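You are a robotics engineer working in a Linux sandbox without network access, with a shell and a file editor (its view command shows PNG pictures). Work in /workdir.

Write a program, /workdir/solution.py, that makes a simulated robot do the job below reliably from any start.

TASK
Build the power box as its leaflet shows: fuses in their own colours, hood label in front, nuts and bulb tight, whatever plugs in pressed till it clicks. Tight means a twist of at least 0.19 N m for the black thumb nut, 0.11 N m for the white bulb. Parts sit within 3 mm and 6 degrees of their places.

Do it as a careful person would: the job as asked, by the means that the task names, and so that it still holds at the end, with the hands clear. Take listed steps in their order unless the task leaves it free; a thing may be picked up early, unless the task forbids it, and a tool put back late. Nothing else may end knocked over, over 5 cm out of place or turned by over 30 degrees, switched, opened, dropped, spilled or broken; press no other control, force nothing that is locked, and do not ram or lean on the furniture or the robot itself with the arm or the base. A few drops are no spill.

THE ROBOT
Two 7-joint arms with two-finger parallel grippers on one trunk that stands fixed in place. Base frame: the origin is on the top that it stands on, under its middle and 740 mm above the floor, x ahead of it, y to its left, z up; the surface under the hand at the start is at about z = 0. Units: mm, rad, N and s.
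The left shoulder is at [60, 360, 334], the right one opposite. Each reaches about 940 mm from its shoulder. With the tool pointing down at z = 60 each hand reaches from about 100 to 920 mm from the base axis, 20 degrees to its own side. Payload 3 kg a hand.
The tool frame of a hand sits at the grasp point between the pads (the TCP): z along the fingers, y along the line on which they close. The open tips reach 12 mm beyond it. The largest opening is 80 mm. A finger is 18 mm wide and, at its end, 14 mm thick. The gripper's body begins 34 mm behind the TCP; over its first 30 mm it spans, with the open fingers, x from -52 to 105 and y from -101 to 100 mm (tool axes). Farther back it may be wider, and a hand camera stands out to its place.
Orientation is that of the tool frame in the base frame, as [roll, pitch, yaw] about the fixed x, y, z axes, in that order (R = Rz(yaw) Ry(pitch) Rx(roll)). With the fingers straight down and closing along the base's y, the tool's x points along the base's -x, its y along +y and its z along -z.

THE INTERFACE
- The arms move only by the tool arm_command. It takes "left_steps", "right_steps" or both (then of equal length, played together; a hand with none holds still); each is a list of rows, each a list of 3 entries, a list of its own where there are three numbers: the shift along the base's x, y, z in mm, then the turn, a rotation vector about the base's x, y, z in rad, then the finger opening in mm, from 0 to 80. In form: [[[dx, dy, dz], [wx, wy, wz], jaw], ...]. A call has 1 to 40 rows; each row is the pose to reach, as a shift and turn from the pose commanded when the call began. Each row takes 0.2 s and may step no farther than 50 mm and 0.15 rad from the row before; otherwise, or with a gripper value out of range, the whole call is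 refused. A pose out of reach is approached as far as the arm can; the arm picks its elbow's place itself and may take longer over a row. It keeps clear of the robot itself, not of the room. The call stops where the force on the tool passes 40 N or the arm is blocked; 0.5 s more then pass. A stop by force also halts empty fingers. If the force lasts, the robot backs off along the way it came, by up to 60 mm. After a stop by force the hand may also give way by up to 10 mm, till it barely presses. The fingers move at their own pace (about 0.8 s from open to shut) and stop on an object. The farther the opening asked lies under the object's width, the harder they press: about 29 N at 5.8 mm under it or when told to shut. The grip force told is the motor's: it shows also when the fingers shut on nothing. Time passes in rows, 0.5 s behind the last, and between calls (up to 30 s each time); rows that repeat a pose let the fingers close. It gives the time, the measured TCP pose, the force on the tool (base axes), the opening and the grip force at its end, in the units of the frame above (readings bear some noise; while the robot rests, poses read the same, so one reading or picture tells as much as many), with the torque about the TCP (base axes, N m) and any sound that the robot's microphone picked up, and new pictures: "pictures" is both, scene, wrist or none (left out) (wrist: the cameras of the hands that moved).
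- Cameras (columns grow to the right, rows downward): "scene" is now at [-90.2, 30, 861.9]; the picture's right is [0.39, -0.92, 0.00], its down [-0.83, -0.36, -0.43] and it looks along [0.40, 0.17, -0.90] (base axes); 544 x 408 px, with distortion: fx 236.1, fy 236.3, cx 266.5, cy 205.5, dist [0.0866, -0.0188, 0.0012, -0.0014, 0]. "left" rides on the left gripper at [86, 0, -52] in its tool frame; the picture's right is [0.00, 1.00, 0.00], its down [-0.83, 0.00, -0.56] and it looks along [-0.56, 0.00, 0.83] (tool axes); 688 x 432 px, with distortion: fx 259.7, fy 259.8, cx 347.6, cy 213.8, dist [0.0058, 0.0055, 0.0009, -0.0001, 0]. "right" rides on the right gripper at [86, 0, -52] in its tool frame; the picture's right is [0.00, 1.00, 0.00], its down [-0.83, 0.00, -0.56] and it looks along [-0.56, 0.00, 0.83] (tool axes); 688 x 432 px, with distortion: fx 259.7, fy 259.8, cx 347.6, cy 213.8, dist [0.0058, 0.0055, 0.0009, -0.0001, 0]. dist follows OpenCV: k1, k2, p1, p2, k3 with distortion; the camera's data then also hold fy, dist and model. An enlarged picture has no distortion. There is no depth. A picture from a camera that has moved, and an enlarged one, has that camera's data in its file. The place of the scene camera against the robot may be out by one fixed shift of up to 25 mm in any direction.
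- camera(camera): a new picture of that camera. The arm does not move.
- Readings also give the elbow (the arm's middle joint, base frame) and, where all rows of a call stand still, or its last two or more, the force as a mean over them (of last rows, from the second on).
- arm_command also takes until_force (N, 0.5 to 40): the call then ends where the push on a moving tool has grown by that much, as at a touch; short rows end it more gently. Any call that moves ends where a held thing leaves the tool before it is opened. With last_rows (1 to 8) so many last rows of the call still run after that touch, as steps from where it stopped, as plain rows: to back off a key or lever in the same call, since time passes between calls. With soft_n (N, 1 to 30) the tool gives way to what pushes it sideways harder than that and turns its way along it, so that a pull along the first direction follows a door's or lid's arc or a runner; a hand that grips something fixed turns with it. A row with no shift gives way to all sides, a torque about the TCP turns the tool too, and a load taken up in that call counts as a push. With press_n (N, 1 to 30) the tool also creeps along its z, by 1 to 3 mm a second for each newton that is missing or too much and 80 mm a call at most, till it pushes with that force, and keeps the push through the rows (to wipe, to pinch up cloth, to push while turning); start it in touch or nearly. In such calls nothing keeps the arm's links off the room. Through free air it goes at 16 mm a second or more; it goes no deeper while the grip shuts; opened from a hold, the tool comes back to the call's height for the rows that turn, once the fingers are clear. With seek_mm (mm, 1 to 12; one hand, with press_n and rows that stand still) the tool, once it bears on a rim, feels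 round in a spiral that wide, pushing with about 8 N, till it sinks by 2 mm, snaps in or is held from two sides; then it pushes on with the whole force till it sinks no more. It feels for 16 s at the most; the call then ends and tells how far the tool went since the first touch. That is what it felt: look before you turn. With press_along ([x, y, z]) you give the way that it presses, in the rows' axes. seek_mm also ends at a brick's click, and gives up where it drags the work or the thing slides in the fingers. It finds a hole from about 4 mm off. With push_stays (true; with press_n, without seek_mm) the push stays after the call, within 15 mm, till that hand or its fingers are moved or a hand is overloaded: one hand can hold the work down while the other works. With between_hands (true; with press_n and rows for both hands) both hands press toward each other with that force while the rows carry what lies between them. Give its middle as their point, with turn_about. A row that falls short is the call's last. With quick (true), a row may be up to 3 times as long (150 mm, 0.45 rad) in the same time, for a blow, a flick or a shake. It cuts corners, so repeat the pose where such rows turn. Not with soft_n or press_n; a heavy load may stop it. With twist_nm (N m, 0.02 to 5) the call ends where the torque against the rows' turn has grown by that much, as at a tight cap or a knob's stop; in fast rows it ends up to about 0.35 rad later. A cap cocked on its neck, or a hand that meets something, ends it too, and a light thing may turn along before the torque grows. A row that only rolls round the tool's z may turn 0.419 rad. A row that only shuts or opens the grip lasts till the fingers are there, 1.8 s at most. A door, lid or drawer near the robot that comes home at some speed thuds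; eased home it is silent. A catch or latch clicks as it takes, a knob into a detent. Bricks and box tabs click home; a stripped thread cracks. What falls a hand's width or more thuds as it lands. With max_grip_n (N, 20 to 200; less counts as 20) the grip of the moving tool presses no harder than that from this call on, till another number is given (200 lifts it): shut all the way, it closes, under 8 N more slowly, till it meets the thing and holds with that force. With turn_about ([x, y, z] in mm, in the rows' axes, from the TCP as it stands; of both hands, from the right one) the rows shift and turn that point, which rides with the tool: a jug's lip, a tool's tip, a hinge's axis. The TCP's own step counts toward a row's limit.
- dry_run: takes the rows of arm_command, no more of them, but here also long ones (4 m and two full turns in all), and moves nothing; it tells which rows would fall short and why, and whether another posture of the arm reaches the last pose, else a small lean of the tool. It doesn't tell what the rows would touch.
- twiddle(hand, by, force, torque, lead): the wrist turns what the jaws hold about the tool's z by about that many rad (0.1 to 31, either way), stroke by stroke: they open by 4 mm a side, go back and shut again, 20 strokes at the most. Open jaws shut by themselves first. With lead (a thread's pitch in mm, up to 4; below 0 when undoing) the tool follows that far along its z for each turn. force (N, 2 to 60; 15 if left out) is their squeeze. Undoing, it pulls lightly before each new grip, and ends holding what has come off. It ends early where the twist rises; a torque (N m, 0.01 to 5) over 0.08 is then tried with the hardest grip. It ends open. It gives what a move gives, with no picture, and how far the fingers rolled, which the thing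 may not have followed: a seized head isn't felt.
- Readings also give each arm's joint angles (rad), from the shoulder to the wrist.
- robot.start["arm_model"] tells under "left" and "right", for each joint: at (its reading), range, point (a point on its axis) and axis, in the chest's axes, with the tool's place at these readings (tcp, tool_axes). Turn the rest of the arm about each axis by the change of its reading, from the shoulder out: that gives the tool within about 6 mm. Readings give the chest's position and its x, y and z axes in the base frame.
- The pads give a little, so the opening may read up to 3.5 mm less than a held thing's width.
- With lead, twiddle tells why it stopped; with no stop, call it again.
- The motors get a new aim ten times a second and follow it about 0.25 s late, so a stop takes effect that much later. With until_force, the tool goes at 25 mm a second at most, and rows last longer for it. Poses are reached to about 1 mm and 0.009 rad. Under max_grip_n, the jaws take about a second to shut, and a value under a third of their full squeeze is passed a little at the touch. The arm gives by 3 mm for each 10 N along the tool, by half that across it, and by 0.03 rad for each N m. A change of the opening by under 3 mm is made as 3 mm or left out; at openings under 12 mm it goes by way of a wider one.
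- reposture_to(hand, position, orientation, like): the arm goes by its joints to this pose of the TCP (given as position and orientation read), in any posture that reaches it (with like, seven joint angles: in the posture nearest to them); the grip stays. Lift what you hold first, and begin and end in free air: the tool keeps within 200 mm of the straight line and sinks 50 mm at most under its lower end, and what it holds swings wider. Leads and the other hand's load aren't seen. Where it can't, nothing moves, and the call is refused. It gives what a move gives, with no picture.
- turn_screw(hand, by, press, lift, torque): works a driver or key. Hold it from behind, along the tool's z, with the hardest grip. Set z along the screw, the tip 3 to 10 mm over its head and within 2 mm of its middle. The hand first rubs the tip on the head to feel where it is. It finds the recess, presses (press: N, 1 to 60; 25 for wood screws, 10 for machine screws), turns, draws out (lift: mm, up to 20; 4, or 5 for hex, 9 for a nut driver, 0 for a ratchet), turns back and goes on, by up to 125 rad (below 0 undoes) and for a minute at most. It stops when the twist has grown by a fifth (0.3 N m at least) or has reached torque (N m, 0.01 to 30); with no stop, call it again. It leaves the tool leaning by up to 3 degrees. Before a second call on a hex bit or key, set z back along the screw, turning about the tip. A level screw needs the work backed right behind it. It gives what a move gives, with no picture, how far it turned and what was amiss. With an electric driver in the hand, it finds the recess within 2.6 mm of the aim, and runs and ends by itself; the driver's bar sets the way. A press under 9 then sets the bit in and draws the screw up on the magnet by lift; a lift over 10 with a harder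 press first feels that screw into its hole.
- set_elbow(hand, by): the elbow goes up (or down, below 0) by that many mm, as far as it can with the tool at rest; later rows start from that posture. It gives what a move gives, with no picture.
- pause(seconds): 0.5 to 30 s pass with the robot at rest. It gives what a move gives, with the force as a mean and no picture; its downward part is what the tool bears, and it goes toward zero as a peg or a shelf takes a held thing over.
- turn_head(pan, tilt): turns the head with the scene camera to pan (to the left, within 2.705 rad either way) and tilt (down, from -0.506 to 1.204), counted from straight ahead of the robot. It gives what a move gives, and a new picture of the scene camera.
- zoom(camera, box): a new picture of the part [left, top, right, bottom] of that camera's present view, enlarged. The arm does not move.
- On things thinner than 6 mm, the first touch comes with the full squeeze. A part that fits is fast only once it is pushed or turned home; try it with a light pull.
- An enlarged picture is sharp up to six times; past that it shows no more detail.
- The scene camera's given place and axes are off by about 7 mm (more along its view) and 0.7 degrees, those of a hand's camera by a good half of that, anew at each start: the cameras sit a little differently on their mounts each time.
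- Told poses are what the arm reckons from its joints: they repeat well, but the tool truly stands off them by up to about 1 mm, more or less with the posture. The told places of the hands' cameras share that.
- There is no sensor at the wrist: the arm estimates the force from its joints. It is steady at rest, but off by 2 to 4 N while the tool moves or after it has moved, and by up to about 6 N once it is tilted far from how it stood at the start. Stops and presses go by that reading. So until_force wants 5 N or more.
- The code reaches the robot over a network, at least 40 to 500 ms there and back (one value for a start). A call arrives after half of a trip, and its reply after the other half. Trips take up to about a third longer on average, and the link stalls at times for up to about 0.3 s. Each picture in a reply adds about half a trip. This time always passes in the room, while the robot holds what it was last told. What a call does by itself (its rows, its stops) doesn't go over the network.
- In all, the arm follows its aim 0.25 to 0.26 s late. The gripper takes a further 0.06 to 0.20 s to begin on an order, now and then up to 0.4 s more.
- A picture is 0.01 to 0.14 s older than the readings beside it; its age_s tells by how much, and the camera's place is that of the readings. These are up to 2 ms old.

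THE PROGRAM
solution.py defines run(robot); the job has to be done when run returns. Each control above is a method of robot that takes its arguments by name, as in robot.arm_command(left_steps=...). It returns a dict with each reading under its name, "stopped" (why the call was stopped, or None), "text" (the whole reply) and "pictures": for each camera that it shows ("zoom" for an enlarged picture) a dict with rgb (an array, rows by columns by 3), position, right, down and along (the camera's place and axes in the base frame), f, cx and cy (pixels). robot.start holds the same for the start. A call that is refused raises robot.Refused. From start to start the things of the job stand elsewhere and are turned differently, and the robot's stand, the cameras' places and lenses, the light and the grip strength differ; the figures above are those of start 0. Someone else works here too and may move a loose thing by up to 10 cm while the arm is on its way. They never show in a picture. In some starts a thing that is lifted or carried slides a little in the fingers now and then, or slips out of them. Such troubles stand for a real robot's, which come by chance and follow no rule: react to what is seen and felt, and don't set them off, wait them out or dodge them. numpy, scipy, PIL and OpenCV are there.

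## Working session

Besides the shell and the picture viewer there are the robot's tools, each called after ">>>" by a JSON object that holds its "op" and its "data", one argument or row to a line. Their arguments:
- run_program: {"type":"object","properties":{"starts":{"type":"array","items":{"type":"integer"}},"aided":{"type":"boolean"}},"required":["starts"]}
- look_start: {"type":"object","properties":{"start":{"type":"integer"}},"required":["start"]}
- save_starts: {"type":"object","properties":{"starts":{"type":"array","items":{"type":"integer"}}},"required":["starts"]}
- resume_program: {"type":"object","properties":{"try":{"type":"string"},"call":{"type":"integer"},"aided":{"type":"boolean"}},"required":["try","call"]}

Start 0 reads:
time_s: 0.0
left_position: [508.0, 275.0, 248.9]
left_orientation: [3.141, 0.0, 3.14]
left_contact_force: [0.0, 0.0, 0.0]
left_wrist_torque: [0.0, 0.0, 0.0]
left_gripper_width: 80.0
left_grip_force: 0.1
left_joint angles: [0.101, -0.159, 0.086, 2.485, 0.019, 0.815, 0.173]
left_elbow: [90.1, 350.0, 659.1]
right_position: [584.3, -240.2, 246.4]
right_orientation: [3.142, 0.0, -3.141]
right_contact_force: [0.0, 0.0, 0.0]
right_wrist_torque: [0.0, 0.0, 0.0]
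right_gripper_width: 80.0
right_grip_force: 0.1
right_joint angles: [0.145, 0.075, 0.08, 2.211, -0.009, 0.855, 0.23]
right_elbow: [164.0, -338.1, 643.1]
chest position: [0.1, -0.0, 333.8]
chest axes: [[1.0, 0.0, 0.0], [0.0, 1.0, 0.0], [0.0, 0.0, 1.0]]
head pan, tilt: [0.405, 1.122]
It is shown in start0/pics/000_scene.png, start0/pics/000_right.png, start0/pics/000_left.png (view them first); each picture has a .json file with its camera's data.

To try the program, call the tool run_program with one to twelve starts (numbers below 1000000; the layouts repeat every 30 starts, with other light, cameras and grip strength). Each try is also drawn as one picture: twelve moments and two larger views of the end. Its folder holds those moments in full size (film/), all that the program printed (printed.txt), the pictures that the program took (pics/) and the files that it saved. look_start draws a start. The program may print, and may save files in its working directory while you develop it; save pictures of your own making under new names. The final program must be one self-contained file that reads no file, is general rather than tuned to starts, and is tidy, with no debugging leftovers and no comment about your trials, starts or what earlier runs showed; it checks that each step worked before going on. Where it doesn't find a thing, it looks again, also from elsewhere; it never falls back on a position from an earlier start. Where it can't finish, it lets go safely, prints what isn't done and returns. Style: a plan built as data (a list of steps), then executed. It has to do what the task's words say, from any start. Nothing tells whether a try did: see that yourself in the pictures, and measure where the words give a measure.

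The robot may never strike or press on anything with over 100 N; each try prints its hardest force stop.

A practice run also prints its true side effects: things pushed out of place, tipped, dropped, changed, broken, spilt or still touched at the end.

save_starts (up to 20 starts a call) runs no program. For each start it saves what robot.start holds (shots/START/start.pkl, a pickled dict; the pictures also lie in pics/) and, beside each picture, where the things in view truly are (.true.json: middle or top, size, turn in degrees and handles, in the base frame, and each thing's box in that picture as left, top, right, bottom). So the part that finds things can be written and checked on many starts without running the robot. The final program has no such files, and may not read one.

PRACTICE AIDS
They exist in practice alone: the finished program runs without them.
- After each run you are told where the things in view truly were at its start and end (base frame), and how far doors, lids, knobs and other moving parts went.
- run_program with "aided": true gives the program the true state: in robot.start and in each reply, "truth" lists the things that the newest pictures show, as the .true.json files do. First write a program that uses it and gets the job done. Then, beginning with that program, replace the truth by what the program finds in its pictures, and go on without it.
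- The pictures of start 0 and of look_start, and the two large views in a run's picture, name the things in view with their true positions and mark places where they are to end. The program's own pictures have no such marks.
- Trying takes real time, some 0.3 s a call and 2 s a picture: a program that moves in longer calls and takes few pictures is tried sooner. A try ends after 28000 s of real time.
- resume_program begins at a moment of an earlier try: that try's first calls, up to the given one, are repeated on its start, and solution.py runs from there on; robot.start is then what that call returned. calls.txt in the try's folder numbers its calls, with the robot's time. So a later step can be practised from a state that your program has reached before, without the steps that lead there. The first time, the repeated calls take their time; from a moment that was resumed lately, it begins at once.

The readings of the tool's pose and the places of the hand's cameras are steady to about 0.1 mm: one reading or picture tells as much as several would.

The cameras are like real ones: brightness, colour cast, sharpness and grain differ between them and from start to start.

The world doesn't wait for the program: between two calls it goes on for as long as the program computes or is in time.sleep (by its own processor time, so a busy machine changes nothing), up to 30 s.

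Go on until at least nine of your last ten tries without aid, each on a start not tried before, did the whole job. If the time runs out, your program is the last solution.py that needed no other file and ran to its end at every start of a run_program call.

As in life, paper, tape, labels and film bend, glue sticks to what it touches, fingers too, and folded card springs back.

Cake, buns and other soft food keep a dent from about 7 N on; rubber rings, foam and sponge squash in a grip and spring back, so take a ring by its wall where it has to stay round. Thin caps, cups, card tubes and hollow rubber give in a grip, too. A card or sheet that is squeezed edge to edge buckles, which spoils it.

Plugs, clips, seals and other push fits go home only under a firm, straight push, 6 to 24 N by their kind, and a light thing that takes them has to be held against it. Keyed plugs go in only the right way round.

```bash
cd /workdir; ls -laR . | head -50; nproc; free -g; python3 -V; pip list 2>/dev/null | head -50
```

```text
.:
total 16
drwxr-xr-x  4 agent agent 4096 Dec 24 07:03 .
drwxr-xr-x 22 root  root  4096 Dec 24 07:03 ..
drwxr-xr-x  2 agent agent 4096 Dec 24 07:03 pics
drwxr-xr-x  3 agent agent 4096 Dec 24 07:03 start0

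./pics:
total 8
drwxr-xr-x 2 agent agent 4096 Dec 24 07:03 .
drwxr-xr-x 4 agent agent 4096 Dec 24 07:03 ..

./start0:
total 12
drwxr-xr-x 3 agent agent 4096 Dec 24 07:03 .
drwxr-xr-x 4 agent agent 4096 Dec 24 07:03 ..
drwxr-xr-x 2 agent agent 4096 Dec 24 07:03 pics

./start0/pics:
total 1196
drwxr-xr-x 2 agent agent   4096 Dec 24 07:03 .
drwxr-xr-x 3 agent agent   4096 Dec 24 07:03 ..
-rw-r--r-- 1 agent agent    272 Jan  1  1970 000_left.json
-rw-r--r-- 1 agent agent 421113 Jan  1  1970 000_left.png
-rw-r--r-- 1 agent agent    270 Jan  1  1970 000_right.json
-rw-r--r-- 1 agent agent 425919 Jan  1  1970 000_right.png
-rw-r--r-- 1 agent agent    272 Jan  1  1970 000_scene.json
-rw-r--r-- 1 agent agent 354663 Jan  1  1970 000_scene.png
2
               total        used        free      shared  buff/cache   available
Mem:               3           0           3           0           0           3
Swap:              0           0           0
Python 3.13.15
```

View /workdir/start0/pics/000_scene.png

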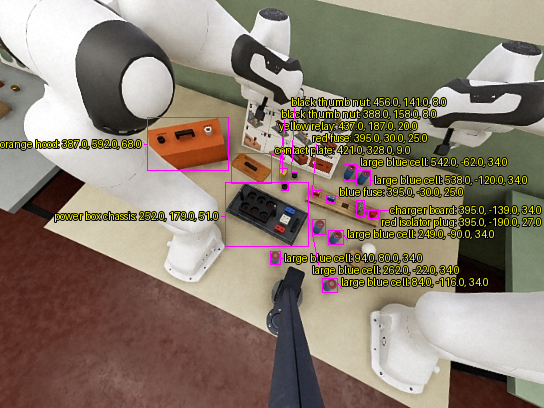

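View /workdir/start0/pics/000_right.png

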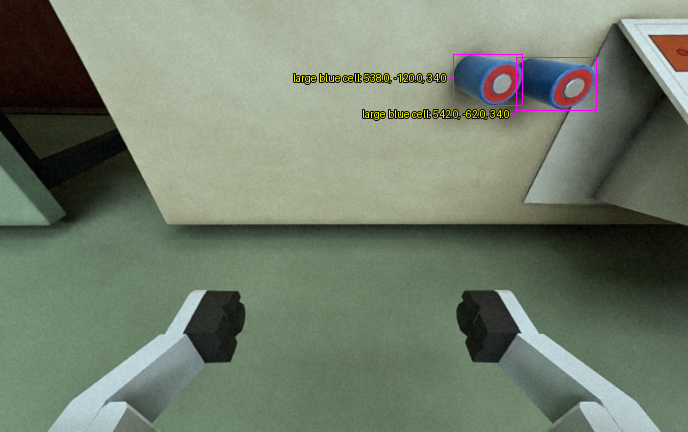

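View /workdir/start0/pics/000_left.png

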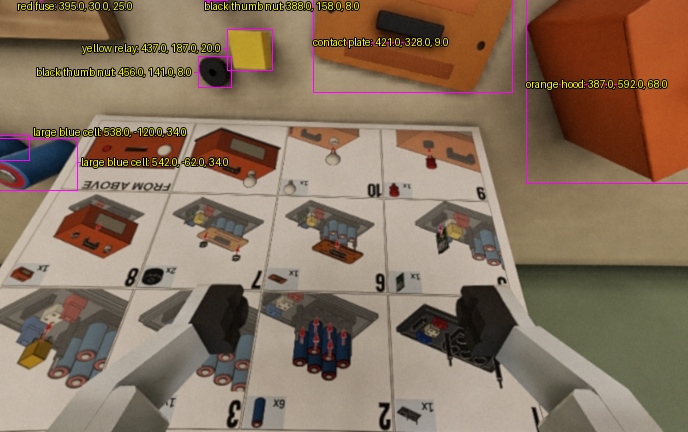

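>>> {"op": "save_starts", "data": {
  "starts": [0,1,2,3,4,5,6,7,8,9,10,11,12,13,14,15,16,17,18,19]
}}

```text
shots/0: start.pkl, pics/000_scene.true.json, pics/000_right.true.json, pics/000_left.true.json
shots/1: start.pkl, pics/000_scene.true.json, pics/000_right.true.json, pics/000_left.true.json
shots/2: start.pkl, pics/000_scene.true.json, pics/000_right.true.json, pics/000_left.true.json
shots/3: start.pkl, pics/000_scene.true.json, pics/000_right.true.json, pics/000_left.true.json
shots/4: start.pkl, pics/000_scene.true.json, pics/000_right.true.json, pics/000_left.true.json
shots/5: start.pkl, pics/000_scene.true.json, pics/000_right.true.json, pics/000_left.true.json
shots/6: start.pkl, pics/000_scene.true.json, pics/000_right.true.json, pics/000_left.true.json
shots/7: start.pkl, pics/000_scene.true.json, pics/000_right.true.json, pics/000_left.true.json
shots/8: start.pkl, pics/000_scene.true.json, pics/000_right.true.json, pics/000_left.true.json
shots/9: start.pkl, pics/000_scene.true.json, pics/000_right.true.json, pics/000_left.true.json
shots/10: start.pkl, pics/000_scene.true.json, pics/000_right.true.json, pics/000_left.true.json
shots/11: start.pkl, pics/000_scene.true.json, pics/000_right.true.json, pics/000_left.true.json
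shots/12: start.pkl, pics/000_scene.true.json, pics/000_right.true.json, pics/000_left.true.json
shots/13: start.pkl, pics/000_scene.true.json, pics/000_right.true.json, pics/000_left.true.json
shots/14: start.pkl, pics/000_scene.true.json, pics/000_right.true.json, pics/000_left.true.json
shots/15: start.pkl, pics/000_scene.true.json, pics/000_right.true.json, pics/000_left.true.json
shots/16: start.pkl, pics/000_scene.true.json, pics/000_right.true.json, pics/000_left.true.json
shots/17: start.pkl, pics/000_scene.true.json, pics/000_right.true.json, pics/000_left.true.json
shots/18: start.pkl, pics/000_scene.true.json, pics/000_right.true.json, pics/000_left.true.json
shots/19: start.pkl, pics/000_scene.true.json, pics/000_right.true.json, pics/000_left.true.json
```

>>> {"op": "save_starts", "data": {
  "starts": [20,21,22,23,24,25,26,27,28,29]
}}

```text
shots/20: start.pkl, pics/000_scene.true.json, pics/000_right.true.json, pics/000_left.true.json
shots/21: start.pkl, pics/000_scene.true.json, pics/000_right.true.json, pics/000_left.true.json
shots/22: start.pkl, pics/000_scene.true.json, pics/000_right.true.json, pics/000_left.true.json
shots/23: start.pkl, pics/000_scene.true.json, pics/000_right.true.json, pics/000_left.true.json
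shots/24: start.pkl, pics/000_scene.true.json, pics/000_right.true.json, pics/000_left.true.json
shots/25: start.pkl, pics/000_scene.true.json, pics/000_right.true.json, pics/000_left.true.json
shots/26: start.pkl, pics/000_scene.true.json, pics/000_right.true.json, pics/000_left.true.json
shots/27: start.pkl, pics/000_scene.true.json, pics/000_right.true.json, pics/000_left.true.json
shots/28: start.pkl, pics/000_scene.true.json, pics/000_right.true.json, pics/000_left.true.json
shots/29: start.pkl, pics/000_scene.true.json, pics/000_right.true.json, pics/000_left.true.json
```

```bash
cd /workdir; cat start0/pics/*.json; python3 -c "import numpy, scipy, cv2, PIL; print(numpy.__version__, scipy.__version__, cv2.__version__, PIL.__version__)"; ls shots shots/0 shots/0/* | head -80
```

```text
{"position": [421.4, 274.8, 301.0], "right": [0.0005, 1.0, -0.0003], "down": [0.8264, -0.0002, 0.5631], "along": [0.5631, -0.0005, -0.8264], "f": 259.7, "cx": 347.6, "cy": 213.8, "fy": 259.8, "dist": [0.0058, 0.0055, 0.0009, -0.0001, 0], "model": "radial", "age_s": 0.047}{"position": [498.3, -240.6, 299.0], "right": [-0.0007, 1.0, 0.0005], "down": [0.8266, 0.0004, 0.5628], "along": [0.5628, 0.0008, -0.8266], "f": 259.7, "cx": 347.6, "cy": 213.8, "fy": 259.8, "dist": [0.0058, 0.0055, 0.0009, -0.0001, 0], "model": "radial", "age_s": 0.02}{"position": [-90.2, 30.0, 861.9], "right": [0.3942, -0.919, 0.0], "down": [-0.8278, -0.3551, -0.4344], "along": [0.3992, 0.1712, -0.9007], "f": 236.1, "cx": 266.5, "cy": 205.5, "fy": 236.3, "dist": [0.0866, -0.0188, 0.0012, -0.0014, 0], "model": "radial", "age_s": 0.033}2.3.5 1.16.1 4.12.0 12.3.0
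shots/0/start.pkl

shots:
0
1
10
11
12
13
14
15
16
17
18
19
2
20
21
22
23
24
25
26
27
28
29
3
4
5
6
7
8
9

shots/0:
pics
start.pkl

shots/0/pics:
000_left.json
000_left.png
000_left.true.json
000_right.json
000_right.png
000_right.true.json
000_scene.json
000_scene.png
000_scene.true.json
```

```bash
cd /workdir; cat shots/0/pics/000_scene.true.json; echo; cat shots/0/pics/000_left.true.json; python3 -c "
import pickle
d=pickle.load(open('shots/0/start.pkl','rb'))
for k,v in d.items():
    if k=='pictures':
        for c,p in v.items(): print(c,{a:(b if a!='rgb' else b.shape) for a,b in p.items()})
    else: print(k,repr(v))
"
```

```text
{"time_s": 0.0, "things": [{"name": "power box chassis", "centre": [252.0, 179.0, 51.0], "size": [290.0, 146.0, 101.0], "yaw": -95.0, "tilt": 0, "foot_top_z": [0.0, 101.0], "box": [225, 182, 308, 246]}, {"name": "large blue cell", "centre": [94.0, 80.0, 34.0], "size": [32.0, 32.0, 68.0], "yaw": -170.0, "tilt": 0, "foot_top_z": [0.0, 68.0], "box": [270, 251, 280, 264]}, {"name": "large blue cell", "centre": [262.0, -22.0, 34.0], "size": [32.0, 32.0, 68.0], "yaw": 94.0, "tilt": 0, "foot_top_z": [0.0, 68.0], "box": [312, 219, 325, 234]}, {"name": "large blue cell", "centre": [249.0, -90.0, 34.0], "size": [32.0, 32.0, 68.0], "yaw": 104.0, "tilt": 0, "foot_top_z": [0.0, 68.0], "box": [328, 230, 343, 244]}, {"name": "large blue cell", "centre": [538.0, -120.0, 34.0], "size": [32.0, 32.0, 68.0], "yaw": 176.0, "tilt": 0, "foot_top_z": [0.0, 68.0], "box": [356, 170, 370, 185]}, {"name": "large blue cell", "centre": [84.0, -116.0, 34.0], "size": [32.0, 32.0, 68.0], "yaw": -70.0, "tilt": 0, "foot_top_z": [0.0, 68.0], "box": [322, 278, 337, 292]}, {"name": "large blue cell", "centre": [542.0, -62.0, 34.0], "size": [32.0, 32.0, 68.0], "yaw": 120.0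, "tilt": 0, "foot_top_z": [0.0, 68.0], "box": [343, 164, 356, 180]}, {"name": "contact plate", "centre": [421.0, 328.0, 9.0], "size": [168.0, 80.0, 18.0], "yaw": -102.0, "tilt": 0, "foot_top_z": [0.0, 18.0], "box": [231, 153, 271, 183]}, {"name": "red fuse", "centre": [395.0, 30.0, 25.0], "size": [29.0, 9.0, 34.0], "yaw": -90.0, "tilt": 0, "foot_top_z": [8.0, 42.0], "box": [312, 190, 321, 197]}, {"name": "blue fuse", "centre": [395.0, -30.0, 25.0], "size": [29.0, 9.0, 34.0], "yaw": -90.0, "tilt": 0, "foot_top_z": [8.0, 42.0], "box": [326, 195, 335, 202]}, {"name": "yellow relay", "centre": [437.0, 187.0, 20.0], "size": [28.0, 28.0, 39.0], "yaw": 88.0, "tilt": 0, "foot_top_z": [0.0, 39.0], "box": [279, 168, 287, 179]}, {"name": "charger board", "centre": [395.0, -139.0, 34.0], "size": [10.0, 48.0, 58.0], "yaw": -90.0, "tilt": 3, "foot_top_z": [5.0, 63.0], "box": [356, 200, 364, 216]}, {"name": "black thumb nut", "centre": [388.0, 158.0, 8.0], "size": [25.0, 25.0, 15.0], "yaw": -121.0, "tilt": 0, "foot_top_z": [0.0, 15.0], "box": [281, 183, 288, 190]}, {"name": "black thumb nut", "centre": [456.0, 141.0, 8.0], "size": [25.0, 25.0, 15.0], "yaw": 101.0, "tilt": 0, "foot_top_z": [0.0, 15.0], "box": [291, 172, 297, 179]}, {"name": "orange hood", "centre": [387.0, 592.0, 68.0], "size": [284.0, 140.0, 135.0], "yaw": 128.0, "tilt": 0, "foot_top_z": [0.0, 135.0], "box": [147, 117, 228, 170]}, {"name": "red isolator plug", "centre": [395.0, -190.0, 27.0], "size": [26.0, 26.0, 42.0], "yaw": -90.0, "tilt": 0, "foot_top_z": [6.0, 48.0], "box": [368, 209, 378, 218]}]}
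{"time_s": 0.0, "things": [{"name": "power box chassis", "centre": [252.0, 179.0, 51.0], "size": [290.0, 146.0, 101.0], "yaw": -95.0, "tilt": 0, "foot_top_z": [0.0, 101.0]}, {"name": "large blue cell", "centre": [94.0, 80.0, 34.0], "size": [32.0, 32.0, 68.0], "yaw": -170.0, "tilt": 0, "foot_top_z": [0.0, 68.0]}, {"name": "large blue cell", "centre": [262.0, -22.0, 34.0], "size": [32.0, 32.0, 68.0], "yaw": 94.0, "tilt": 0, "foot_top_z": [0.0, 68.0]}, {"name": "large blue cell", "centre": [249.0, -90.0, 34.0], "size": [32.0, 32.0, 68.0], "yaw": 104.0, "tilt": 0, "foot_top_z": [0.0, 68.0]}, {"name": "large blue cell", "centre": [538.0, -120.0, 34.0], "size": [32.0, 32.0, 68.0], "yaw": 176.0, "tilt": 0, "foot_top_z": [0.0, 68.0], "box": [-7, 135, 29, 160]}, {"name": "large blue cell", "centre": [84.0, -116.0, 34.0], "size": [32.0, 32.0, 68.0], "yaw": -70.0, "tilt": 0, "foot_top_z": [0.0, 68.0]}, {"name": "large blue cell", "centre": [542.0, -62.0, 34.0], "size": [32.0, 32.0, 68.0], "yaw": 120.0, "tilt": 0, "foot_top_z": [0.0, 68.0], "box": [-7, 138, 77, 190]}, {"name": "contact plate", "centre": [421.0, 328.0, 9.0], "size": [168.0, 80.0, 18.0], "yaw": -102.0, "tilt": 0, "foot_top_z": [0.0, 18.0], "box": [313, -5, 512, 92]}, {"name": "red fuse", "centre": [395.0, 30.0, 25.0], "size": [29.0, 9.0, 34.0], "yaw": -90.0, "tilt": 0, "foot_top_z": [8.0, 42.0], "box": [17, -11, 68, -6]}, {"name": "blue fuse", "centre": [395.0, -30.0, 25.0], "size": [29.0, 9.0, 34.0], "yaw": -90.0, "tilt": 0, "foot_top_z": [8.0, 42.0]}, {"name": "yellow relay", "centre": [437.0, 187.0, 20.0], "size": [28.0, 28.0, 39.0], "yaw": 88.0, "tilt": 0, "foot_top_z": [0.0, 39.0], "box": [227, 29, 272, 70]}, {"name": "charger board", "centre": [395.0, -139.0, 34.0], "size": [10.0, 48.0, 58.0], "yaw": -90.0, "tilt":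 3, "foot_top_z": [5.0, 63.0]}, {"name": "black thumb nut", "centre": [388.0, 158.0, 8.0], "size": [25.0, 25.0, 15.0], "yaw": -121.0, "tilt": 0, "foot_top_z": [0.0, 15.0], "box": [204, -5, 227, 0]}, {"name": "black thumb nut", "centre": [456.0, 141.0, 8.0], "size": [25.0, 25.0, 15.0], "yaw": 101.0, "tilt": 0, "foot_top_z": [0.0, 15.0], "box": [198, 56, 231, 87]}, {"name": "orange hood", "centre": [387.0, 592.0, 68.0], "size": [284.0, 140.0, 135.0], "yaw": 128.0, "tilt": 0, "foot_top_z": [0.0, 135.0], "box": [526, -13, 708, 183]}, {"name": "red isolator plug", "centre": [395.0, -190.0, 27.0], "size": [26.0, 26.0, 42.0], "yaw": -90.0, "tilt": 0, "foot_top_z": [6.0, 48.0]}]}stopped None
text 'time_s: 0.0\nleft_position: [508.0, 275.0, 248.9]\nleft_orientation: [3.141, 0.0, 3.14]\nleft_contact_force: [0.0, 0.0, 0.0]\nleft_wrist_torque: [0.0, 0.0, 0.0]\nleft_gripper_width: 80.0\nleft_grip_force: 0.1\nleft_joint angles: [0.101, -0.159, 0.086, 2.485, 0.019, 0.815, 0.173]\nleft_elbow: [90.1, 350.0, 659.1]\nright_position: [584.3, -240.2, 246.4]\nright_orientation: [3.142, 0.0, -3.141]\nright_contact_force: [0.0, 0.0, 0.0]\nright_wrist_torque: [0.0, 0.0, 0.0]\nright_gripper_width: 80.0\nright_grip_force: 0.1\nright_joint angles: [0.145, 0.075, 0.08, 2.211, -0.009, 0.855, 0.23]\nright_elbow: [164.0, -338.1, 643.1]\nchest position: [0.1, -0.0, 333.8]\nchest axes: [[1.0, 0.0, 0.0], [0.0, 1.0, 0.0], [0.0, 0.0, 1.0]]\nhead pan, tilt: [0.405, 1.122]'
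time_s 0.0
left_position [508.0, 275.0, 248.9]
left_orientation [3.141, 0.0, 3.14]
left_contact_force [0.0, 0.0, 0.0]
left_wrist_torque [0.0, 0.0, 0.0]
left_gripper_width 80.0
left_grip_force 0.1
left_joint angles [0.101, -0.159, 0.086, 2.485, 0.019, 0.815, 0.173]
left_elbow [90.1, 350.0, 659.1]
right_position [584.3, -240.2, 246.4]
right_orientation [3.142, 0.0, -3.141]
right_contact_force [0.0, 0.0, 0.0]
right_wrist_torque [0.0, 0.0, 0.0]
right_gripper_width 80.0
right_grip_force 0.1
right_joint angles [0.145, 0.075, 0.08, 2.211, -0.009, 0.855, 0.23]
right_elbow [164.0, -338.1, 643.1]
chest position [0.1, -0.0, 333.8]
chest axes [[1.0, 0.0, 0.0], [0.0, 1.0, 0.0], [0.0, 0.0, 1.0]]
head pan, tilt [0.405, 1.122]
scene {'position': array([-90.2,  30. , 861.9]), 'right': array([ 0.3942, -0.919 ,  0.    ]), 'down': array([-0.8278, -0.3551, -0.4344]), 'along': array([ 0.3992,  0.1712, -0.9007]), 'f': 236.1, 'cx': 266.5, 'cy': 205.5, 'fy': 236.3, 'dist': array([ 0.0866, -0.0188,  0.0012, -0.0014,  0.    ]), 'model': 'radial', 'age_s': 0.033, 'rgb': (408, 544, 3)}
right {'position': array([ 498.3, -240.6,  299. ]), 'right': array([-7.e-04,  1.e+00,  5.e-04]), 'down': array([8.266e-01, 4.000e-04, 5.628e-01]), 'along': array([ 5.628e-01,  8.000e-04, -8.266e-01]), 'f': 259.7, 'cx': 347.6, 'cy': 213.8, 'fy': 259.8, 'dist': array([ 0.0058,  0.0055,  0.0009, -0.0001,  0.    ]), 'model': 'radial', 'age_s': 0.02, 'rgb': (432, 688, 3)}
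left {'position': array([421.4, 274.8, 301. ]), 'right': array([ 5.e-04,  1.e+00, -3.e-04]), 'down': array([ 8.264e-01, -2.000e-04,  5.631e-01]), 'along': array([ 5.631e-01, -5.000e-04, -8.264e-01]), 'f': 259.7, 'cx': 347.6, 'cy': 213.8, 'fy': 259.8, 'dist': array([ 0.0058,  0.0055,  0.0009, -0.0001,  0.    ]), 'model': 'radial', 'age_s': 0.047, 'rgb': (432, 688, 3)}
arm_model {'left': {'at': [0.10123, -0.15865, 0.08604, 2.48465, 0.0192, 0.81455, 0.17209], 'range': [[-2.86234, 2.86234], [-1.72788, 1.72788], [-2.86234, 2.86234], [0.10472, 3.03687], [-2.86234, 2.86234], [-0.57596, 3.12414], [-3.64774, 2.07694]], 'point': [[60.0, 360.0, 0.0], [60.0, 360.0, 0.0], [10.3, 365.0, 312.1], [90.3, 349.8, 325.1], [421.1, 290.3, 121.8], [421.1, 290.3, 121.8], [507.9, 275.1, 14.8]], 'axis': [[0.0, 0.0, -1.0], [0.1011, 0.9949, 0.0], [0.1572, -0.016, -0.9874], [0.1851, 0.9826, 0.0136], [-0.717, 0.1256, 0.6857], [0.1722, 0.9851, -0.0004], [-0.0006, 0.0005, 1.0]], 'slides': [False, False, False, False, False, False, False], 'tcp': [507.9, 275.0, -85.2], 'tool_axes': [[-1.0, 0.001, -0.0006], [0.001, 1.0, -0.0005], [0.0006, -0.0005, -1.0]]}, 'right': {'at': [0.14469, 0.0747, 0.08098, 2.21151, -0.0082, 0.85521, 0.23038], 'range': [[-2.86234, 2.86234], [-1.72788, 1.72788], [-2.86234, 2.86234], [0.10472, 3.03687], [-2.86234, 2.86234], [-0.57596, 3.12414], [-3.64774, 2.07694]], 'point': [[60.0, -360.0, 0.0], [60.0, -360.0, 0.0], [83.4, -356.6, 315.2], [163.5, -338.2, 309.0], [498.6, -260.2, 119.5], [498.6, -260.2, 119.5], [584.3, -240.1, 12.5]], 'axis': [[0.0, 0.0, 1.0], [-0.1441, 0.9896, 0.0], [0.0739, 0.0108, 0.9972], [-0.2234, 0.9747, 0.006], [0.735, 0.1725, -0.6557], [-0.2286, 0.9735, -0.0001], [0.0004, 0.0, -1.0]], 'slides': [False, False, False, False, False, False, False], 'tcp': [584.3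, -240.1, -87.5], 'tool_axes': [[-1.0, -0.0003, -0.0004], [-0.0003, 1.0, 0.0], [0.0004, 0.0, -1.0]]}}
```

```bash
cd /workdir; mkdir -p dev/v; python3 -c "
import cv2, numpy as np
for g in range(3):
    ims=[]
    for s in range(g*10,g*10+10):
        im=cv2.imread(f'shots/{s}/pics/000_scene.png')
        cv2.putText(im,str(s),(10,390),0,1,(0,255,255),2)
        ims.append(im)
    ims+= [ims[0]*0]*2
    cv2.imwrite(f'dev/v/scenes{g}.png',np.vstack([np.hstack(ims[i*4:i*4+4]) for i in range(3)]))
"
```

```text
(no output)
```

View /workdir/dev/v/scenes0.png

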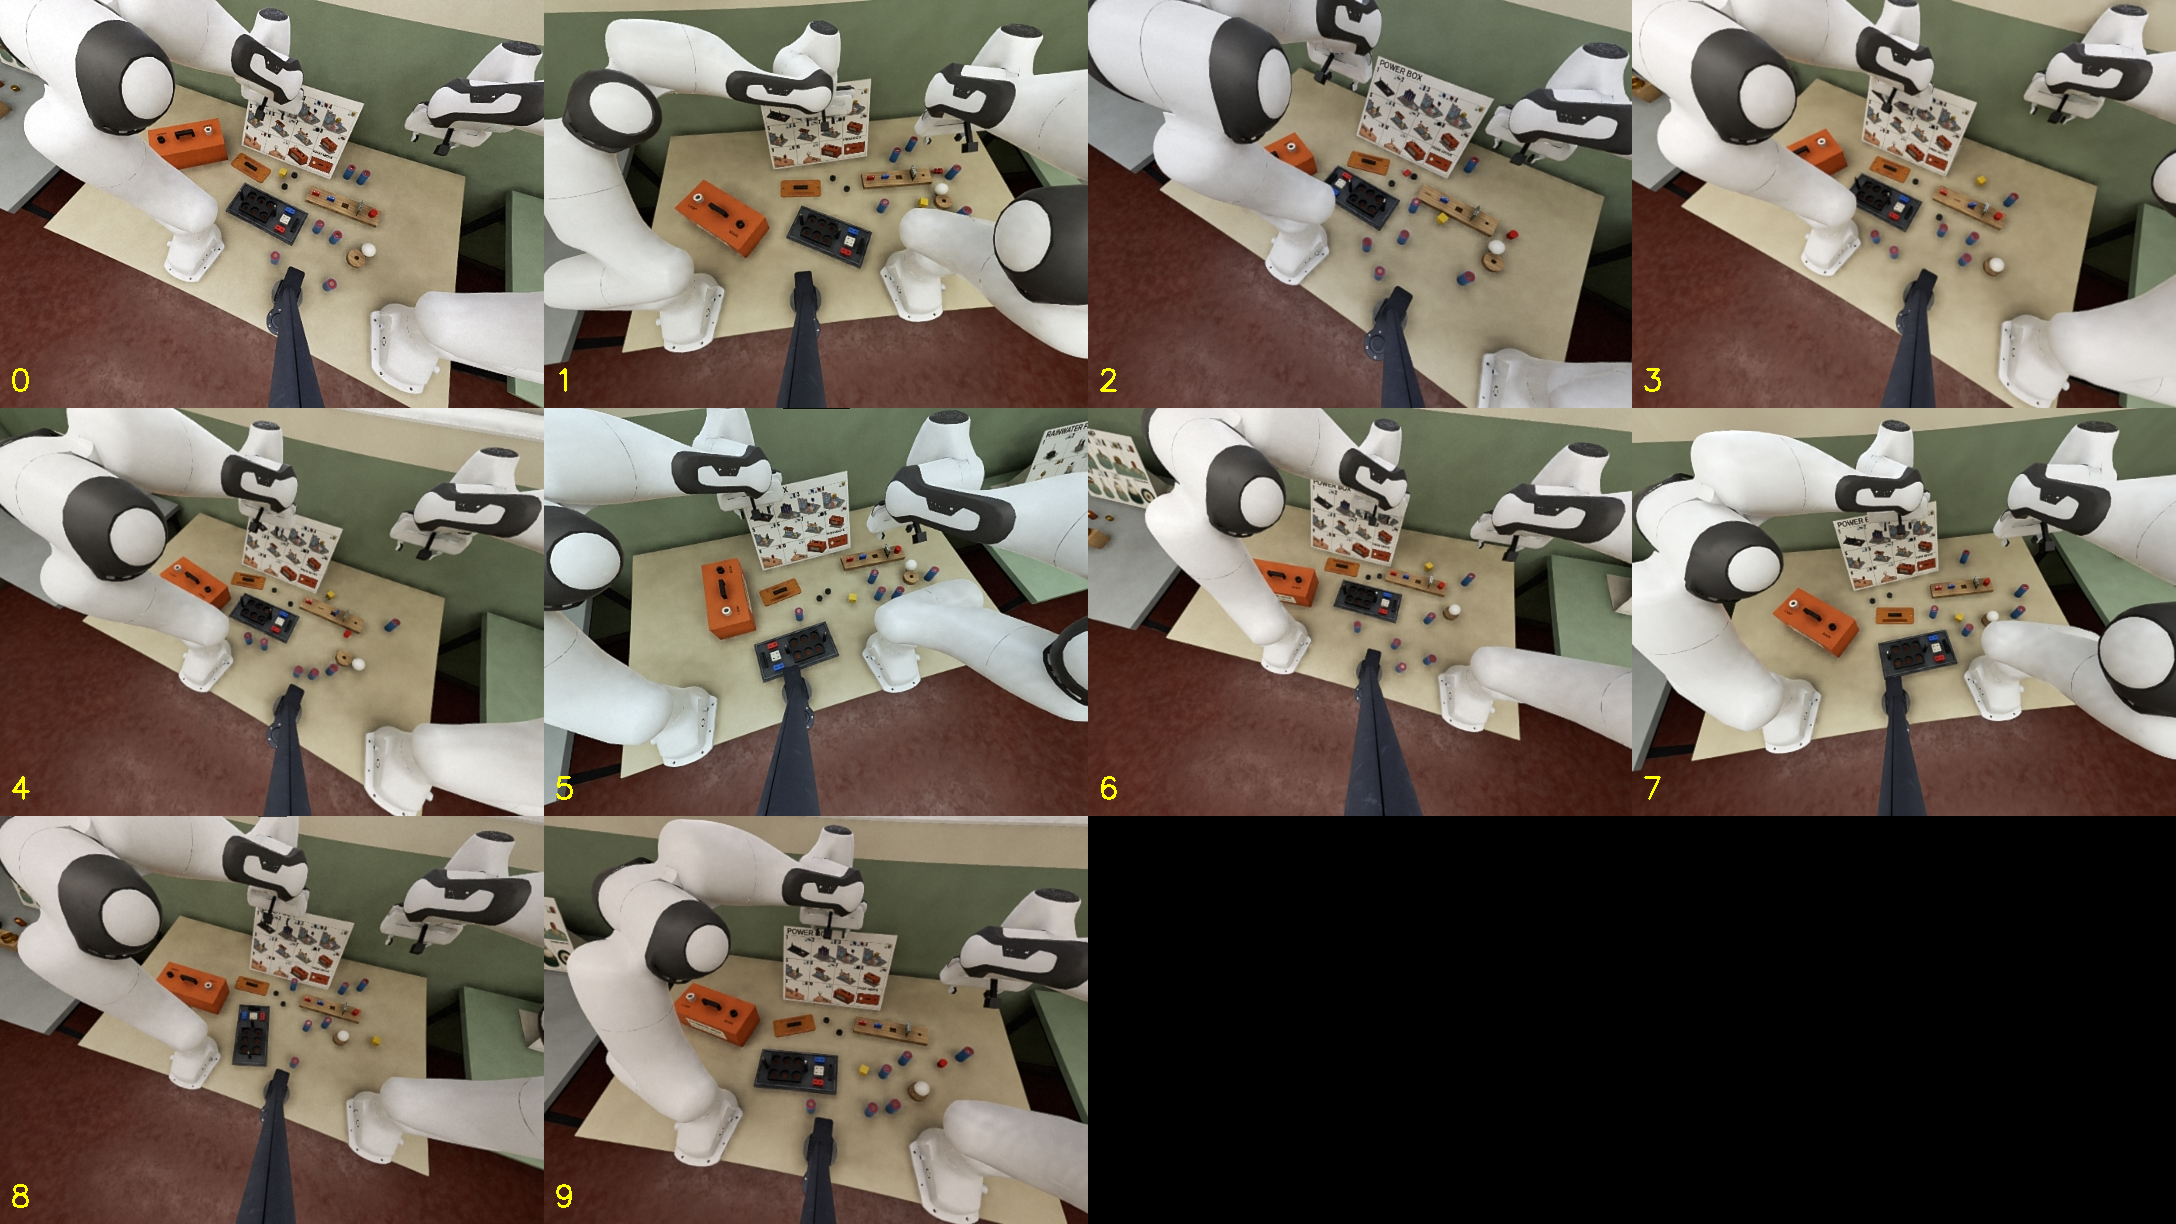

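```bash
cd /workdir; python3 -c "
import json,pickle
for s in range(30):
    t=json.load(open(f'shots/{s}/pics/000_scene.true.json'))['things']
    d=pickle.load(open(f'shots/{s}/start.pkl','rb'))
    print(s,'L',d['left_position'],'R',d['right_position'],d['head pan, tilt'], d['chest position'])
    sh={'power box chassis':'CH','large blue cell':'c','contact plate':'PL','red fuse':'rf','blue fuse':'bf','yellow relay':'rel','charger board':'brd','black thumb nut':'nut','orange hood':'HOOD','red isolator plug':'plug'}
    print('   ',' '.join('%s(%d,%d%s)'%(sh.get(x['name'],x['name']),x['centre'][0],x['centre'][1],'' if x['name'] in('large blue cell','black thumb nut') else ',%d'%x['yaw']) for x in t))
"
```

```text
0 L [508.0, 275.0, 248.9] R [584.3, -240.2, 246.4] [0.405, 1.122] [0.1, -0.0, 333.8]
    CH(252,179,-95) c(94,80) c(262,-22) c(249,-90) c(538,-120) c(84,-116) c(542,-62) PL(421,328,-102) rf(395,30,-90) bf(395,-30,-90) rel(437,187,88) brd(395,-139,-90) nut(388,158) nut(456,141) HOOD(387,592,128) plug(395,-190,-90)
1 L [549.1, -109.5, 246.7] R [379.9, -456.6, 296.6] [-0.12, 1.105] [0.1, -0.0, 334.1]
    CH(216,-108,-119) c(537,-439) c(302,-327) c(587,-523) c(421,-642) c(240,-607) PL(434,-21,-95) rf(435,-311,-91) bf(434,-371,-91) rel(302,-486,-111) brd(432,-480,-91) nut(466,-160) nut(408,-210) HOOD(307,267,-129) plug(449,-595,-7) white bulb(346,-564,72)
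2 L [476.5, 473.3, 316.3] R [547.6, -73.0, 256.4] [0.579, 1.094] [-0.1, 0.0, 333.8]
    CH(302,302,88) c(149,168) c(640,-3) c(89,86) c(365,100) c(222,-145) c(237,78) PL(460,348,105) rf(500,198,-18) bf(445,20,-90) rel(375,-4,-19) brd(445,-89,-90) nut(420,219) nut(495,160) HOOD(208,616,158) plug(443,-220,138)
3 L [486.4, 323.3, 277.8] R [683.7, -121.8, 266.5] [0.496, 1.115] [0.1, 0.1, 333.8]
    CH(257,284,-91) c(267,-86) c(107,225) c(182,-90) c(89,138) c(244,20) c(484,-161) PL(409,333,-87) rf(395,80,-90) bf(396,-39,125) rel(519,-33,-126) brd(395,-89,-90) nut(402,207) nut(300,52) HOOD(243,630,153) plug(395,-140,-90)
4 L [489.9, 330.7, 322.5] R [627.8, -167.3, 302.2] [0.471, 1.066] [0.1, 0.0, 333.9]
    CH(305,250,-90) c(170,254) c(158,-39) c(503,-257) c(177,183) c(138,17) c(206,-94) PL(455,419,104) rf(457,95,-91) bf(456,-35,-18) rel(543,22,47) brd(455,-73,-91) nut(458,274) nut(422,171) HOOD(280,590,-100) plug(381,-106,11)
5 L [572.7, -21.9, 281.2] R [339.5, -420.0, 305.0] [-0.281, 1.143] [-0.0, 0.1, 334.0]
    CH(147,-34,93) c(276,-81) c(254,-490) c(301,-662) c(274,-421) c(358,-427) PL(415,-34,-82) rf(473,-366,-94) bf(469,-425,-94) rel(290,-311,159) brd(462,-534,-94) nut(358,-229) nut(336,-184) HOOD(414,166,0) plug(459,-585,-94) white bulb(361,-596,-145)
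6 L [548.0, 115.5, 253.0] R [472.0, -302.2, 289.0] [0.262, 1.185] [0.0, 0.0, 333.9]
    CH(312,78,-92) c(166,91) c(136,-80) c(109,-218) c(49,-115) c(517,-337) c(283,-196) PL(460,248,-89) rf(469,-6,-93) bf(465,-66,-93) rel(551,-159,-132) brd(459,-174,-93) nut(434,107) nut(454,56) HOOD(273,470,-86) plug(456,-225,-93)
7 L [554.3, -76.0, 301.4] R [395.9, -444.9, 336.7] [-0.124, 1.091] [0.1, -0.1, 333.9]
    CH(170,-103,-85) c(611,-408) c(287,-546) c(387,-600) c(332,-201) c(234,-320) PL(351,-36,83) rf(451,-247,-90) bf(451,-307,-90) rel(297,-303,53) brd(451,-415,-90) nut(435,57) nut(455,-23) HOOD(335,275,-128) plug(451,-467,-90) white bulb(275,-431,-124)
8 L [545.6, 189.8, 331.8] R [573.6, -260.5, 320.9] [0.33, 1.127] [0.1, 0.2, 334.0]
    CH(206,177,16) c(310,-47) c(505,69) c(560,-164) c(133,-35) c(607,-246) c(352,-124) PL(452,271,-87) rf(446,-18,-90) bf(446,-78,-90) rel(340,-339,75) brd(446,-186,-90) nut(398,89) nut(445,140) HOOD(315,505,90) plug(446,-238,-90)
9 L [626.8, 67.1, 311.8] R [457.1, -364.2, 288.0] [0.169, 1.002] [0.1, -0.0, 334.0]
    CH(236,118,-86) c(115,47) c(138,-144) c(339,-258) c(162,-212) c(392,-462) c(276,-188) PL(426,171,-68) rf(467,-101,-92) bf(464,-161,-92) rel(271,-116,164) brd(460,-270,-92) nut(470,44) nut(421,-15) HOOD(396,469,-103) plug(346,-386,-88)
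10 L [575.0, 166.1, 264.2] R [529.2, -264.1, 322.0] [0.258, 1.138] [-0.0, 0.1, 334.1]
    CH(300,179,-90) c(305,-361) c(507,-164) c(127,-230) c(187,17) c(262,-158) c(107,-28) PL(466,299,-95) rf(418,-25,-92) bf(416,-85,-92) rel(310,-31,52) brd(412,-194,-92) nut(459,107) nut(403,35) HOOD(286,546,172) plug(569,-225,146)
11 L [510.0, 232.6, 282.4] R [539.4, -277.3, 299.2] [0.431, 1.026] [0.0, -0.1, 333.9]
    CH(204,124,177) c(535,-141) c(533,-334) c(201,-38) c(317,-17) c(501,87) c(277,-81) PL(424,273,-96) rf(457,0,-90) bf(457,-60,-90) rel(382,-202,-21) brd(457,-168,-90) nut(410,138) nut(371,-37) HOOD(334,545,62) plug(411,-316,-93)
12 L [496.1, 281.9, 349.4] R [611.4, -177.9, 278.0] [0.386, 1.126] [0.2, -0.3, 333.9]
    CH(257,200,-90) c(240,-101) c(130,-218) c(477,-83) c(307,6) c(371,-275) c(122,176) PL(418,289,-97) rf(394,30,-92) bf(392,-30,-92) rel(213,-14,120) brd(388,-139,-92) nut(439,161) nut(383,149) HOOD(260,591,78) plug(386,-190,-92)
13 L [546.7, 290.6, 322.4] R [694.4, -359.8, 240.8] [0.147, 1.148] [0.0, 0.0, 334.0]
    CH(267,141,-92) c(21,-250) c(303,-117) c(31,140) c(98,-4) c(483,-206) c(117,62) PL(413,263,-87) rf(400,-30,-88) bf(402,-90,-88) rel(129,-182,58) brd(406,-198,-88) nut(376,124) nut(460,56) HOOD(457,488,-174) plug(485,-273,-115)
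14 L [556.1, -62.8, 327.0] R [389.7, -422.8, 283.7] [-0.211, 1.105] [-0.1, 0.0, 334.0]
    CH(226,-168,105) c(326,-499) c(328,-415) c(222,-626) c(376,-183) c(484,-669) PL(421,-40,-96) rf(463,-268,-90) bf(463,-328,-90) rel(387,-473,141) brd(464,-437,-90) nut(389,-265) nut(474,-195) HOOD(384,223,-57) plug(491,-586,104) white bulb(365,-584,-97)
15 L [554.6, 78.9, 278.9] R [602.4, -355.4, 257.1] [0.148, 1.114] [-0.1, -0.0, 333.8]
    CH(208,64,71) c(229,-146) c(46,-228) c(341,-139) c(620,-309) c(225,-357) c(607,-133) PL(440,221,106) rf(445,-120,-90) bf(445,-180,-90) rel(465,76,149) brd(445,-289,-90) nut(484,3) nut(370,29) HOOD(423,474,-19) plug(334,-286,-76)
16 L [551.5, 225.0, 279.2] R [500.5, -173.4, 298.0] [0.332, 1.114] [-0.1, 0.0, 334.0]
    CH(311,176,-93) c(569,-149) c(343,-137) c(195,-131) c(113,-126) c(664,-128) c(90,139) PL(451,267,-92) rf(445,-20,-90) bf(445,-80,-90) rel(283,-85,-52) brd(445,-189,-90) nut(475,115) nut(426,52) HOOD(429,554,-74) plug(445,-240,-90)
17 L [520.4, 219.1, 305.3] R [487.8, -184.3, 352.2] [0.394, 1.11] [-0.2, -0.1, 334.0]
    CH(314,205,-89) c(214,-291) c(176,163) c(551,-249) c(99,46) c(245,-1) c(277,-104) PL(471,319,-85) rf(445,30,-90) bf(445,-30,-90) rel(512,19,-111) brd(445,-139,-90) nut(436,189) nut(317,2) HOOD(342,568,-142) plug(445,-190,-90)
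18 L [450.2, 261.8, 331.4] R [618.3, -120.3, 257.4] [0.396, 1.208] [0.1, 0.1, 334.1]
    CH(260,230,86) c(336,-187) c(446,101) c(175,-107) c(320,-2) c(96,222) c(143,18) PL(415,330,-95) rf(424,6,-90) bf(425,-54,-90) rel(30,-227,134) brd(426,-163,-90) nut(406,208) nut(384,157) HOOD(241,598,-130) plug(446,-323,146)
19 L [563.5, 246.4, 284.4] R [507.7, -151.0, 315.8] [0.436, 1.094] [-0.2, 0.1, 333.9]
    CH(301,239,-85) c(170,176) c(320,-58) c(108,25) c(406,-274) c(609,-104) c(263,-285) PL(463,360,-91) rf(464,74,-90) bf(465,-46,77) rel(389,-194,71) brd(463,-95,-90) nut(456,212) nut(427,142) HOOD(276,610,164) plug(462,-146,-90)
20 L [607.4, 180.6, 348.5] R [504.2, -268.8, 272.1] [0.382, 1.052] [0.1, -0.1, 334.1]
    CH(258,131,-77) c(162,-142) c(344,-189) c(97,47) c(328,-64) c(544,-186) c(272,-175) PL(427,239,-94) rf(445,-20,-90) bf(445,-80,-90) rel(516,29,106) brd(445,-189,-90) nut(399,74) nut(443,70) HOOD(314,535,52) plug(462,-306,-105)
21 L [530.8, -25.1, 250.5] R [527.2, -427.7, 261.8] [0.209, 1.103] [0.0, 0.0, 333.9]
    CH(218,111,176) c(237,-209) c(558,-294) c(539,-357) c(308,-87) c(240,-50) c(310,-248) PL(460,205,-73) rf(333,-200,-12) bf(434,-197,-92) rel(188,-98,-83) brd(430,-305,-92) nut(481,-10) nut(428,60) HOOD(364,477,-60) plug(407,-457,58)
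22 L [550.1, 158.5, 271.3] R [586.7, -335.6, 304.4] [0.26, 1.115] [-0.0, -0.1, 333.9]
    CH(261,180,-100) c(622,-210) c(173,-104) c(179,-44) c(266,-86) c(327,-18) c(358,-127) PL(442,233,-113) rf(445,-70,-90) bf(445,-130,-90) rel(268,-228,75) brd(445,-239,-90) nut(410,95) nut(495,68) HOOD(286,520,137) plug(553,-227,-172)
23 L [683.2, 132.2, 340.9] R [529.0, -314.0, 260.7] [0.339, 1.126] [0.1, -0.0, 333.9]
    CH(290,148,-94) c(269,-367) c(377,-47) c(352,-339) c(151,-246) c(175,-67) c(492,-336) PL(478,266,-97) rf(447,53,42) bf(460,-162,177) rel(156,-177,-18) brd(477,-199,-93) nut(414,135) nut(412,74) HOOD(291,569,-62) plug(475,-250,-93)
24 L [575.8, 275.5, 294.8] R [549.9, -216.6, 244.2] [0.236, 1.098] [0.1, 0.0, 334.1]
    CH(279,163,-103) c(298,-180) c(193,-132) c(101,-15) c(269,-49) c(334,-396) c(323,-52) PL(460,264,-88) rf(469,-7,-95) bf(465,-67,-95) rel(496,80,2) brd(456,-175,-95) nut(489,128) nut(427,81) HOOD(425,560,-126) plug(440,-296,175)
25 L [597.8, -47.0, 249.1] R [378.7, -458.1, 326.6] [-0.082, 1.065] [0.0, -0.1, 333.9]
    CH(298,-39,-90) c(176,35) c(664,-313) c(411,-583) c(320,-595) c(317,-346) c(232,-566) PL(441,51,-84) rf(462,-205,-90) bf(462,-265,-90) rel(579,-473,87) brd(461,-374,-90) nut(464,-73) nut(411,-99) HOOD(345,331,-96) plug(461,-425,-90)
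26 L [549.5, 93.9, 277.3] R [570.5, -353.9, 343.6] [0.264, 1.126] [0.0, 0.0, 334.0]
    CH(227,138,62) c(187,-141) c(330,-382) c(198,-216) c(610,-100) c(238,-83) c(258,-344) PL(467,381,71) rf(454,-21,-90) bf(454,-81,-90) rel(407,209,37) brd(454,-190,-90) nut(456,147) nut(393,111) HOOD(277,479,-80) plug(531,-312,138)
27 L [523.4, 209.6, 261.0] R [457.8, -231.5, 334.4] [0.445, 1.152] [0.0, 0.0, 334.1]
    CH(264,253,-87) c(105,-116) c(89,183) c(245,-147) c(192,-63) c(520,-105) c(540,-195) PL(414,343,-97) rf(395,30,-90) bf(395,-30,-90) rel(41,94,-53) brd(395,-139,-90) nut(440,130) nut(327,30) HOOD(269,594,92) plug(469,-192,-170)
28 L [595.5, 288.8, 295.5] R [694.6, -359.9, 240.7] [0.421, 1.107] [0.0, -0.1, 334.0]
    CH(214,103,3) c(245,257) c(375,-160) c(347,-68) c(128,-43) c(223,-37) c(178,-150) PL(468,338,-85) rf(445,80,-90) bf(445,20,-90) rel(540,-125,75) brd(445,-89,-90) nut(336,222) nut(406,197) HOOD(256,490,-100) plug(494,-201,116)
29 L [581.8, 298.2, 302.8] R [509.9, -113.2, 338.8] [0.45, 1.045] [0.1, 0.1, 333.9]
    CH(309,243,-90) c(173,78) c(590,-56) c(88,-8) c(559,16) c(594,-140) c(502,-229) PL(451,390,-92) rf(443,84,-89) bf(444,24,-89) rel(483,270,-122) brd(445,-85,-89) nut(417,240) nut(496,215) HOOD(471,648,-153) plug(446,-136,-89)
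```

```bash
cd /workdir; cat > solution.py <<'EOF'
import numpy as np, cv2
def run(robot):
    def z(cam, box):
        r = robot.zoom(camera=cam, box=box)
        p = r['pictures']['zoom']
        print({k:(v if k!='rgb' else v.shape) for k,v in p.items()}, r['time_s'])
        return r
    r=z('scene',[265,50,410,180])
    print(r['text'])
    z('scene',[275,65,345,125])
    z('scene',[335,75,405,135])
    z('scene',[265,105,335,165])
    z('scene',[320,120,390,180])
    z('scene',[235,160,325,235])
    z('scene',[320,175,420,245])
    z('scene',[370,225,440,285])
EOF
```

```text
(no output)
```

>>> {"op": "run_program", "data": {
  "starts": [2]
}}

```text
start 2: the program crashed; ended at 0 s after 1 calls; force stops 0; side effects: none; picture: runs/003_start2/film.png
truly, at the start (base frame, mm): power box chassis middle [302.0, 302.0, 51.0], turned 88.0 degrees; large blue cell middle [149.0, 168.0, 34.0], turned 0.0 degrees; large blue cell middle [640.0, -3.0, 34.0], turned -102.0 degrees; large blue cell middle [89.0, 86.0, 34.0], turned 32.0 degrees; large blue cell middle [365.0, 100.0, 34.0], turned 74.0 degrees; large blue cell middle [222.0, -145.0, 34.0], turned 168.0 degrees; large blue cell middle [237.0, 78.0, 34.0], turned 76.0 degrees; contact plate middle [460.0, 348.0, 9.0], turned 105.0 degrees; red fuse middle [500.0, 198.0, 5.0], turned -18.0 degrees; blue fuse middle [445.0, 20.0, 25.0], turned -90.0 degrees; yellow relay middle [375.0, -4.0, 20.0], turned -19.0 degrees; charger board middle [445.0, -89.0, 34.0], turned -90.0 degrees; black thumb nut middle [420.0, 219.0, 8.0], turned -72.0 degrees; black thumb nut middle [495.0, 160.0, 8.0], turned -87.0 degrees; orange hood middle [208.0, 616.0, 68.0], turned 158.0 degrees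; red isolator plug middle [443.0, -220.0, 21.0], turned 138.0 degrees
truly, at the end (base frame, mm): power box chassis middle [302.0, 302.0, 51.0], turned 88.0 degrees; large blue cell middle [149.0, 168.0, 34.0], turned 0.0 degrees; large blue cell middle [640.0, -3.0, 34.0], turned -102.0 degrees; large blue cell middle [89.0, 86.0, 34.0], turned 32.0 degrees; large blue cell middle [365.0, 100.0, 34.0], turned 74.0 degrees; large blue cell middle [222.0, -145.0, 34.0], turned 168.0 degrees; large blue cell middle [237.0, 78.0, 34.0], turned 76.0 degrees; contact plate middle [460.0, 348.0, 9.0], turned 105.0 degrees; red fuse middle [500.0, 198.0, 5.0], turned -18.0 degrees; blue fuse middle [445.0, 20.0, 25.0], turned -90.0 degrees; yellow relay middle [375.0, -4.0, 20.0], turned -19.0 degrees; charger board middle [445.0, -89.0, 34.0], turned -90.0 degrees; black thumb nut middle [420.0, 219.0, 8.0], turned -72.0 degrees; black thumb nut middle [495.0, 160.0, 8.0], turned -87.0 degrees; orange hood middle [208.0, 616.0, 68.0], turned 158.0 degrees; red isolator plug middle [443.0, -220.0, 21.0], turned 138.0 degrees
Traceback (most recent call last):
  File "solution.py", line 8, in run
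    r=z('scene',[265,50,410,180])
  File "solution.py", line 6, in z
    print({k:(v if k!='rgb' else v.shape) for k,v in p.items()}, r['time_s'])
                                                                 ~^^^^^^^^^^
KeyError: 'time_s'
```

```bash
cd /workdir; sed -i "s/, r\['time_s'\])/, list(r))/" solution.py
```

```text
(no output)
```

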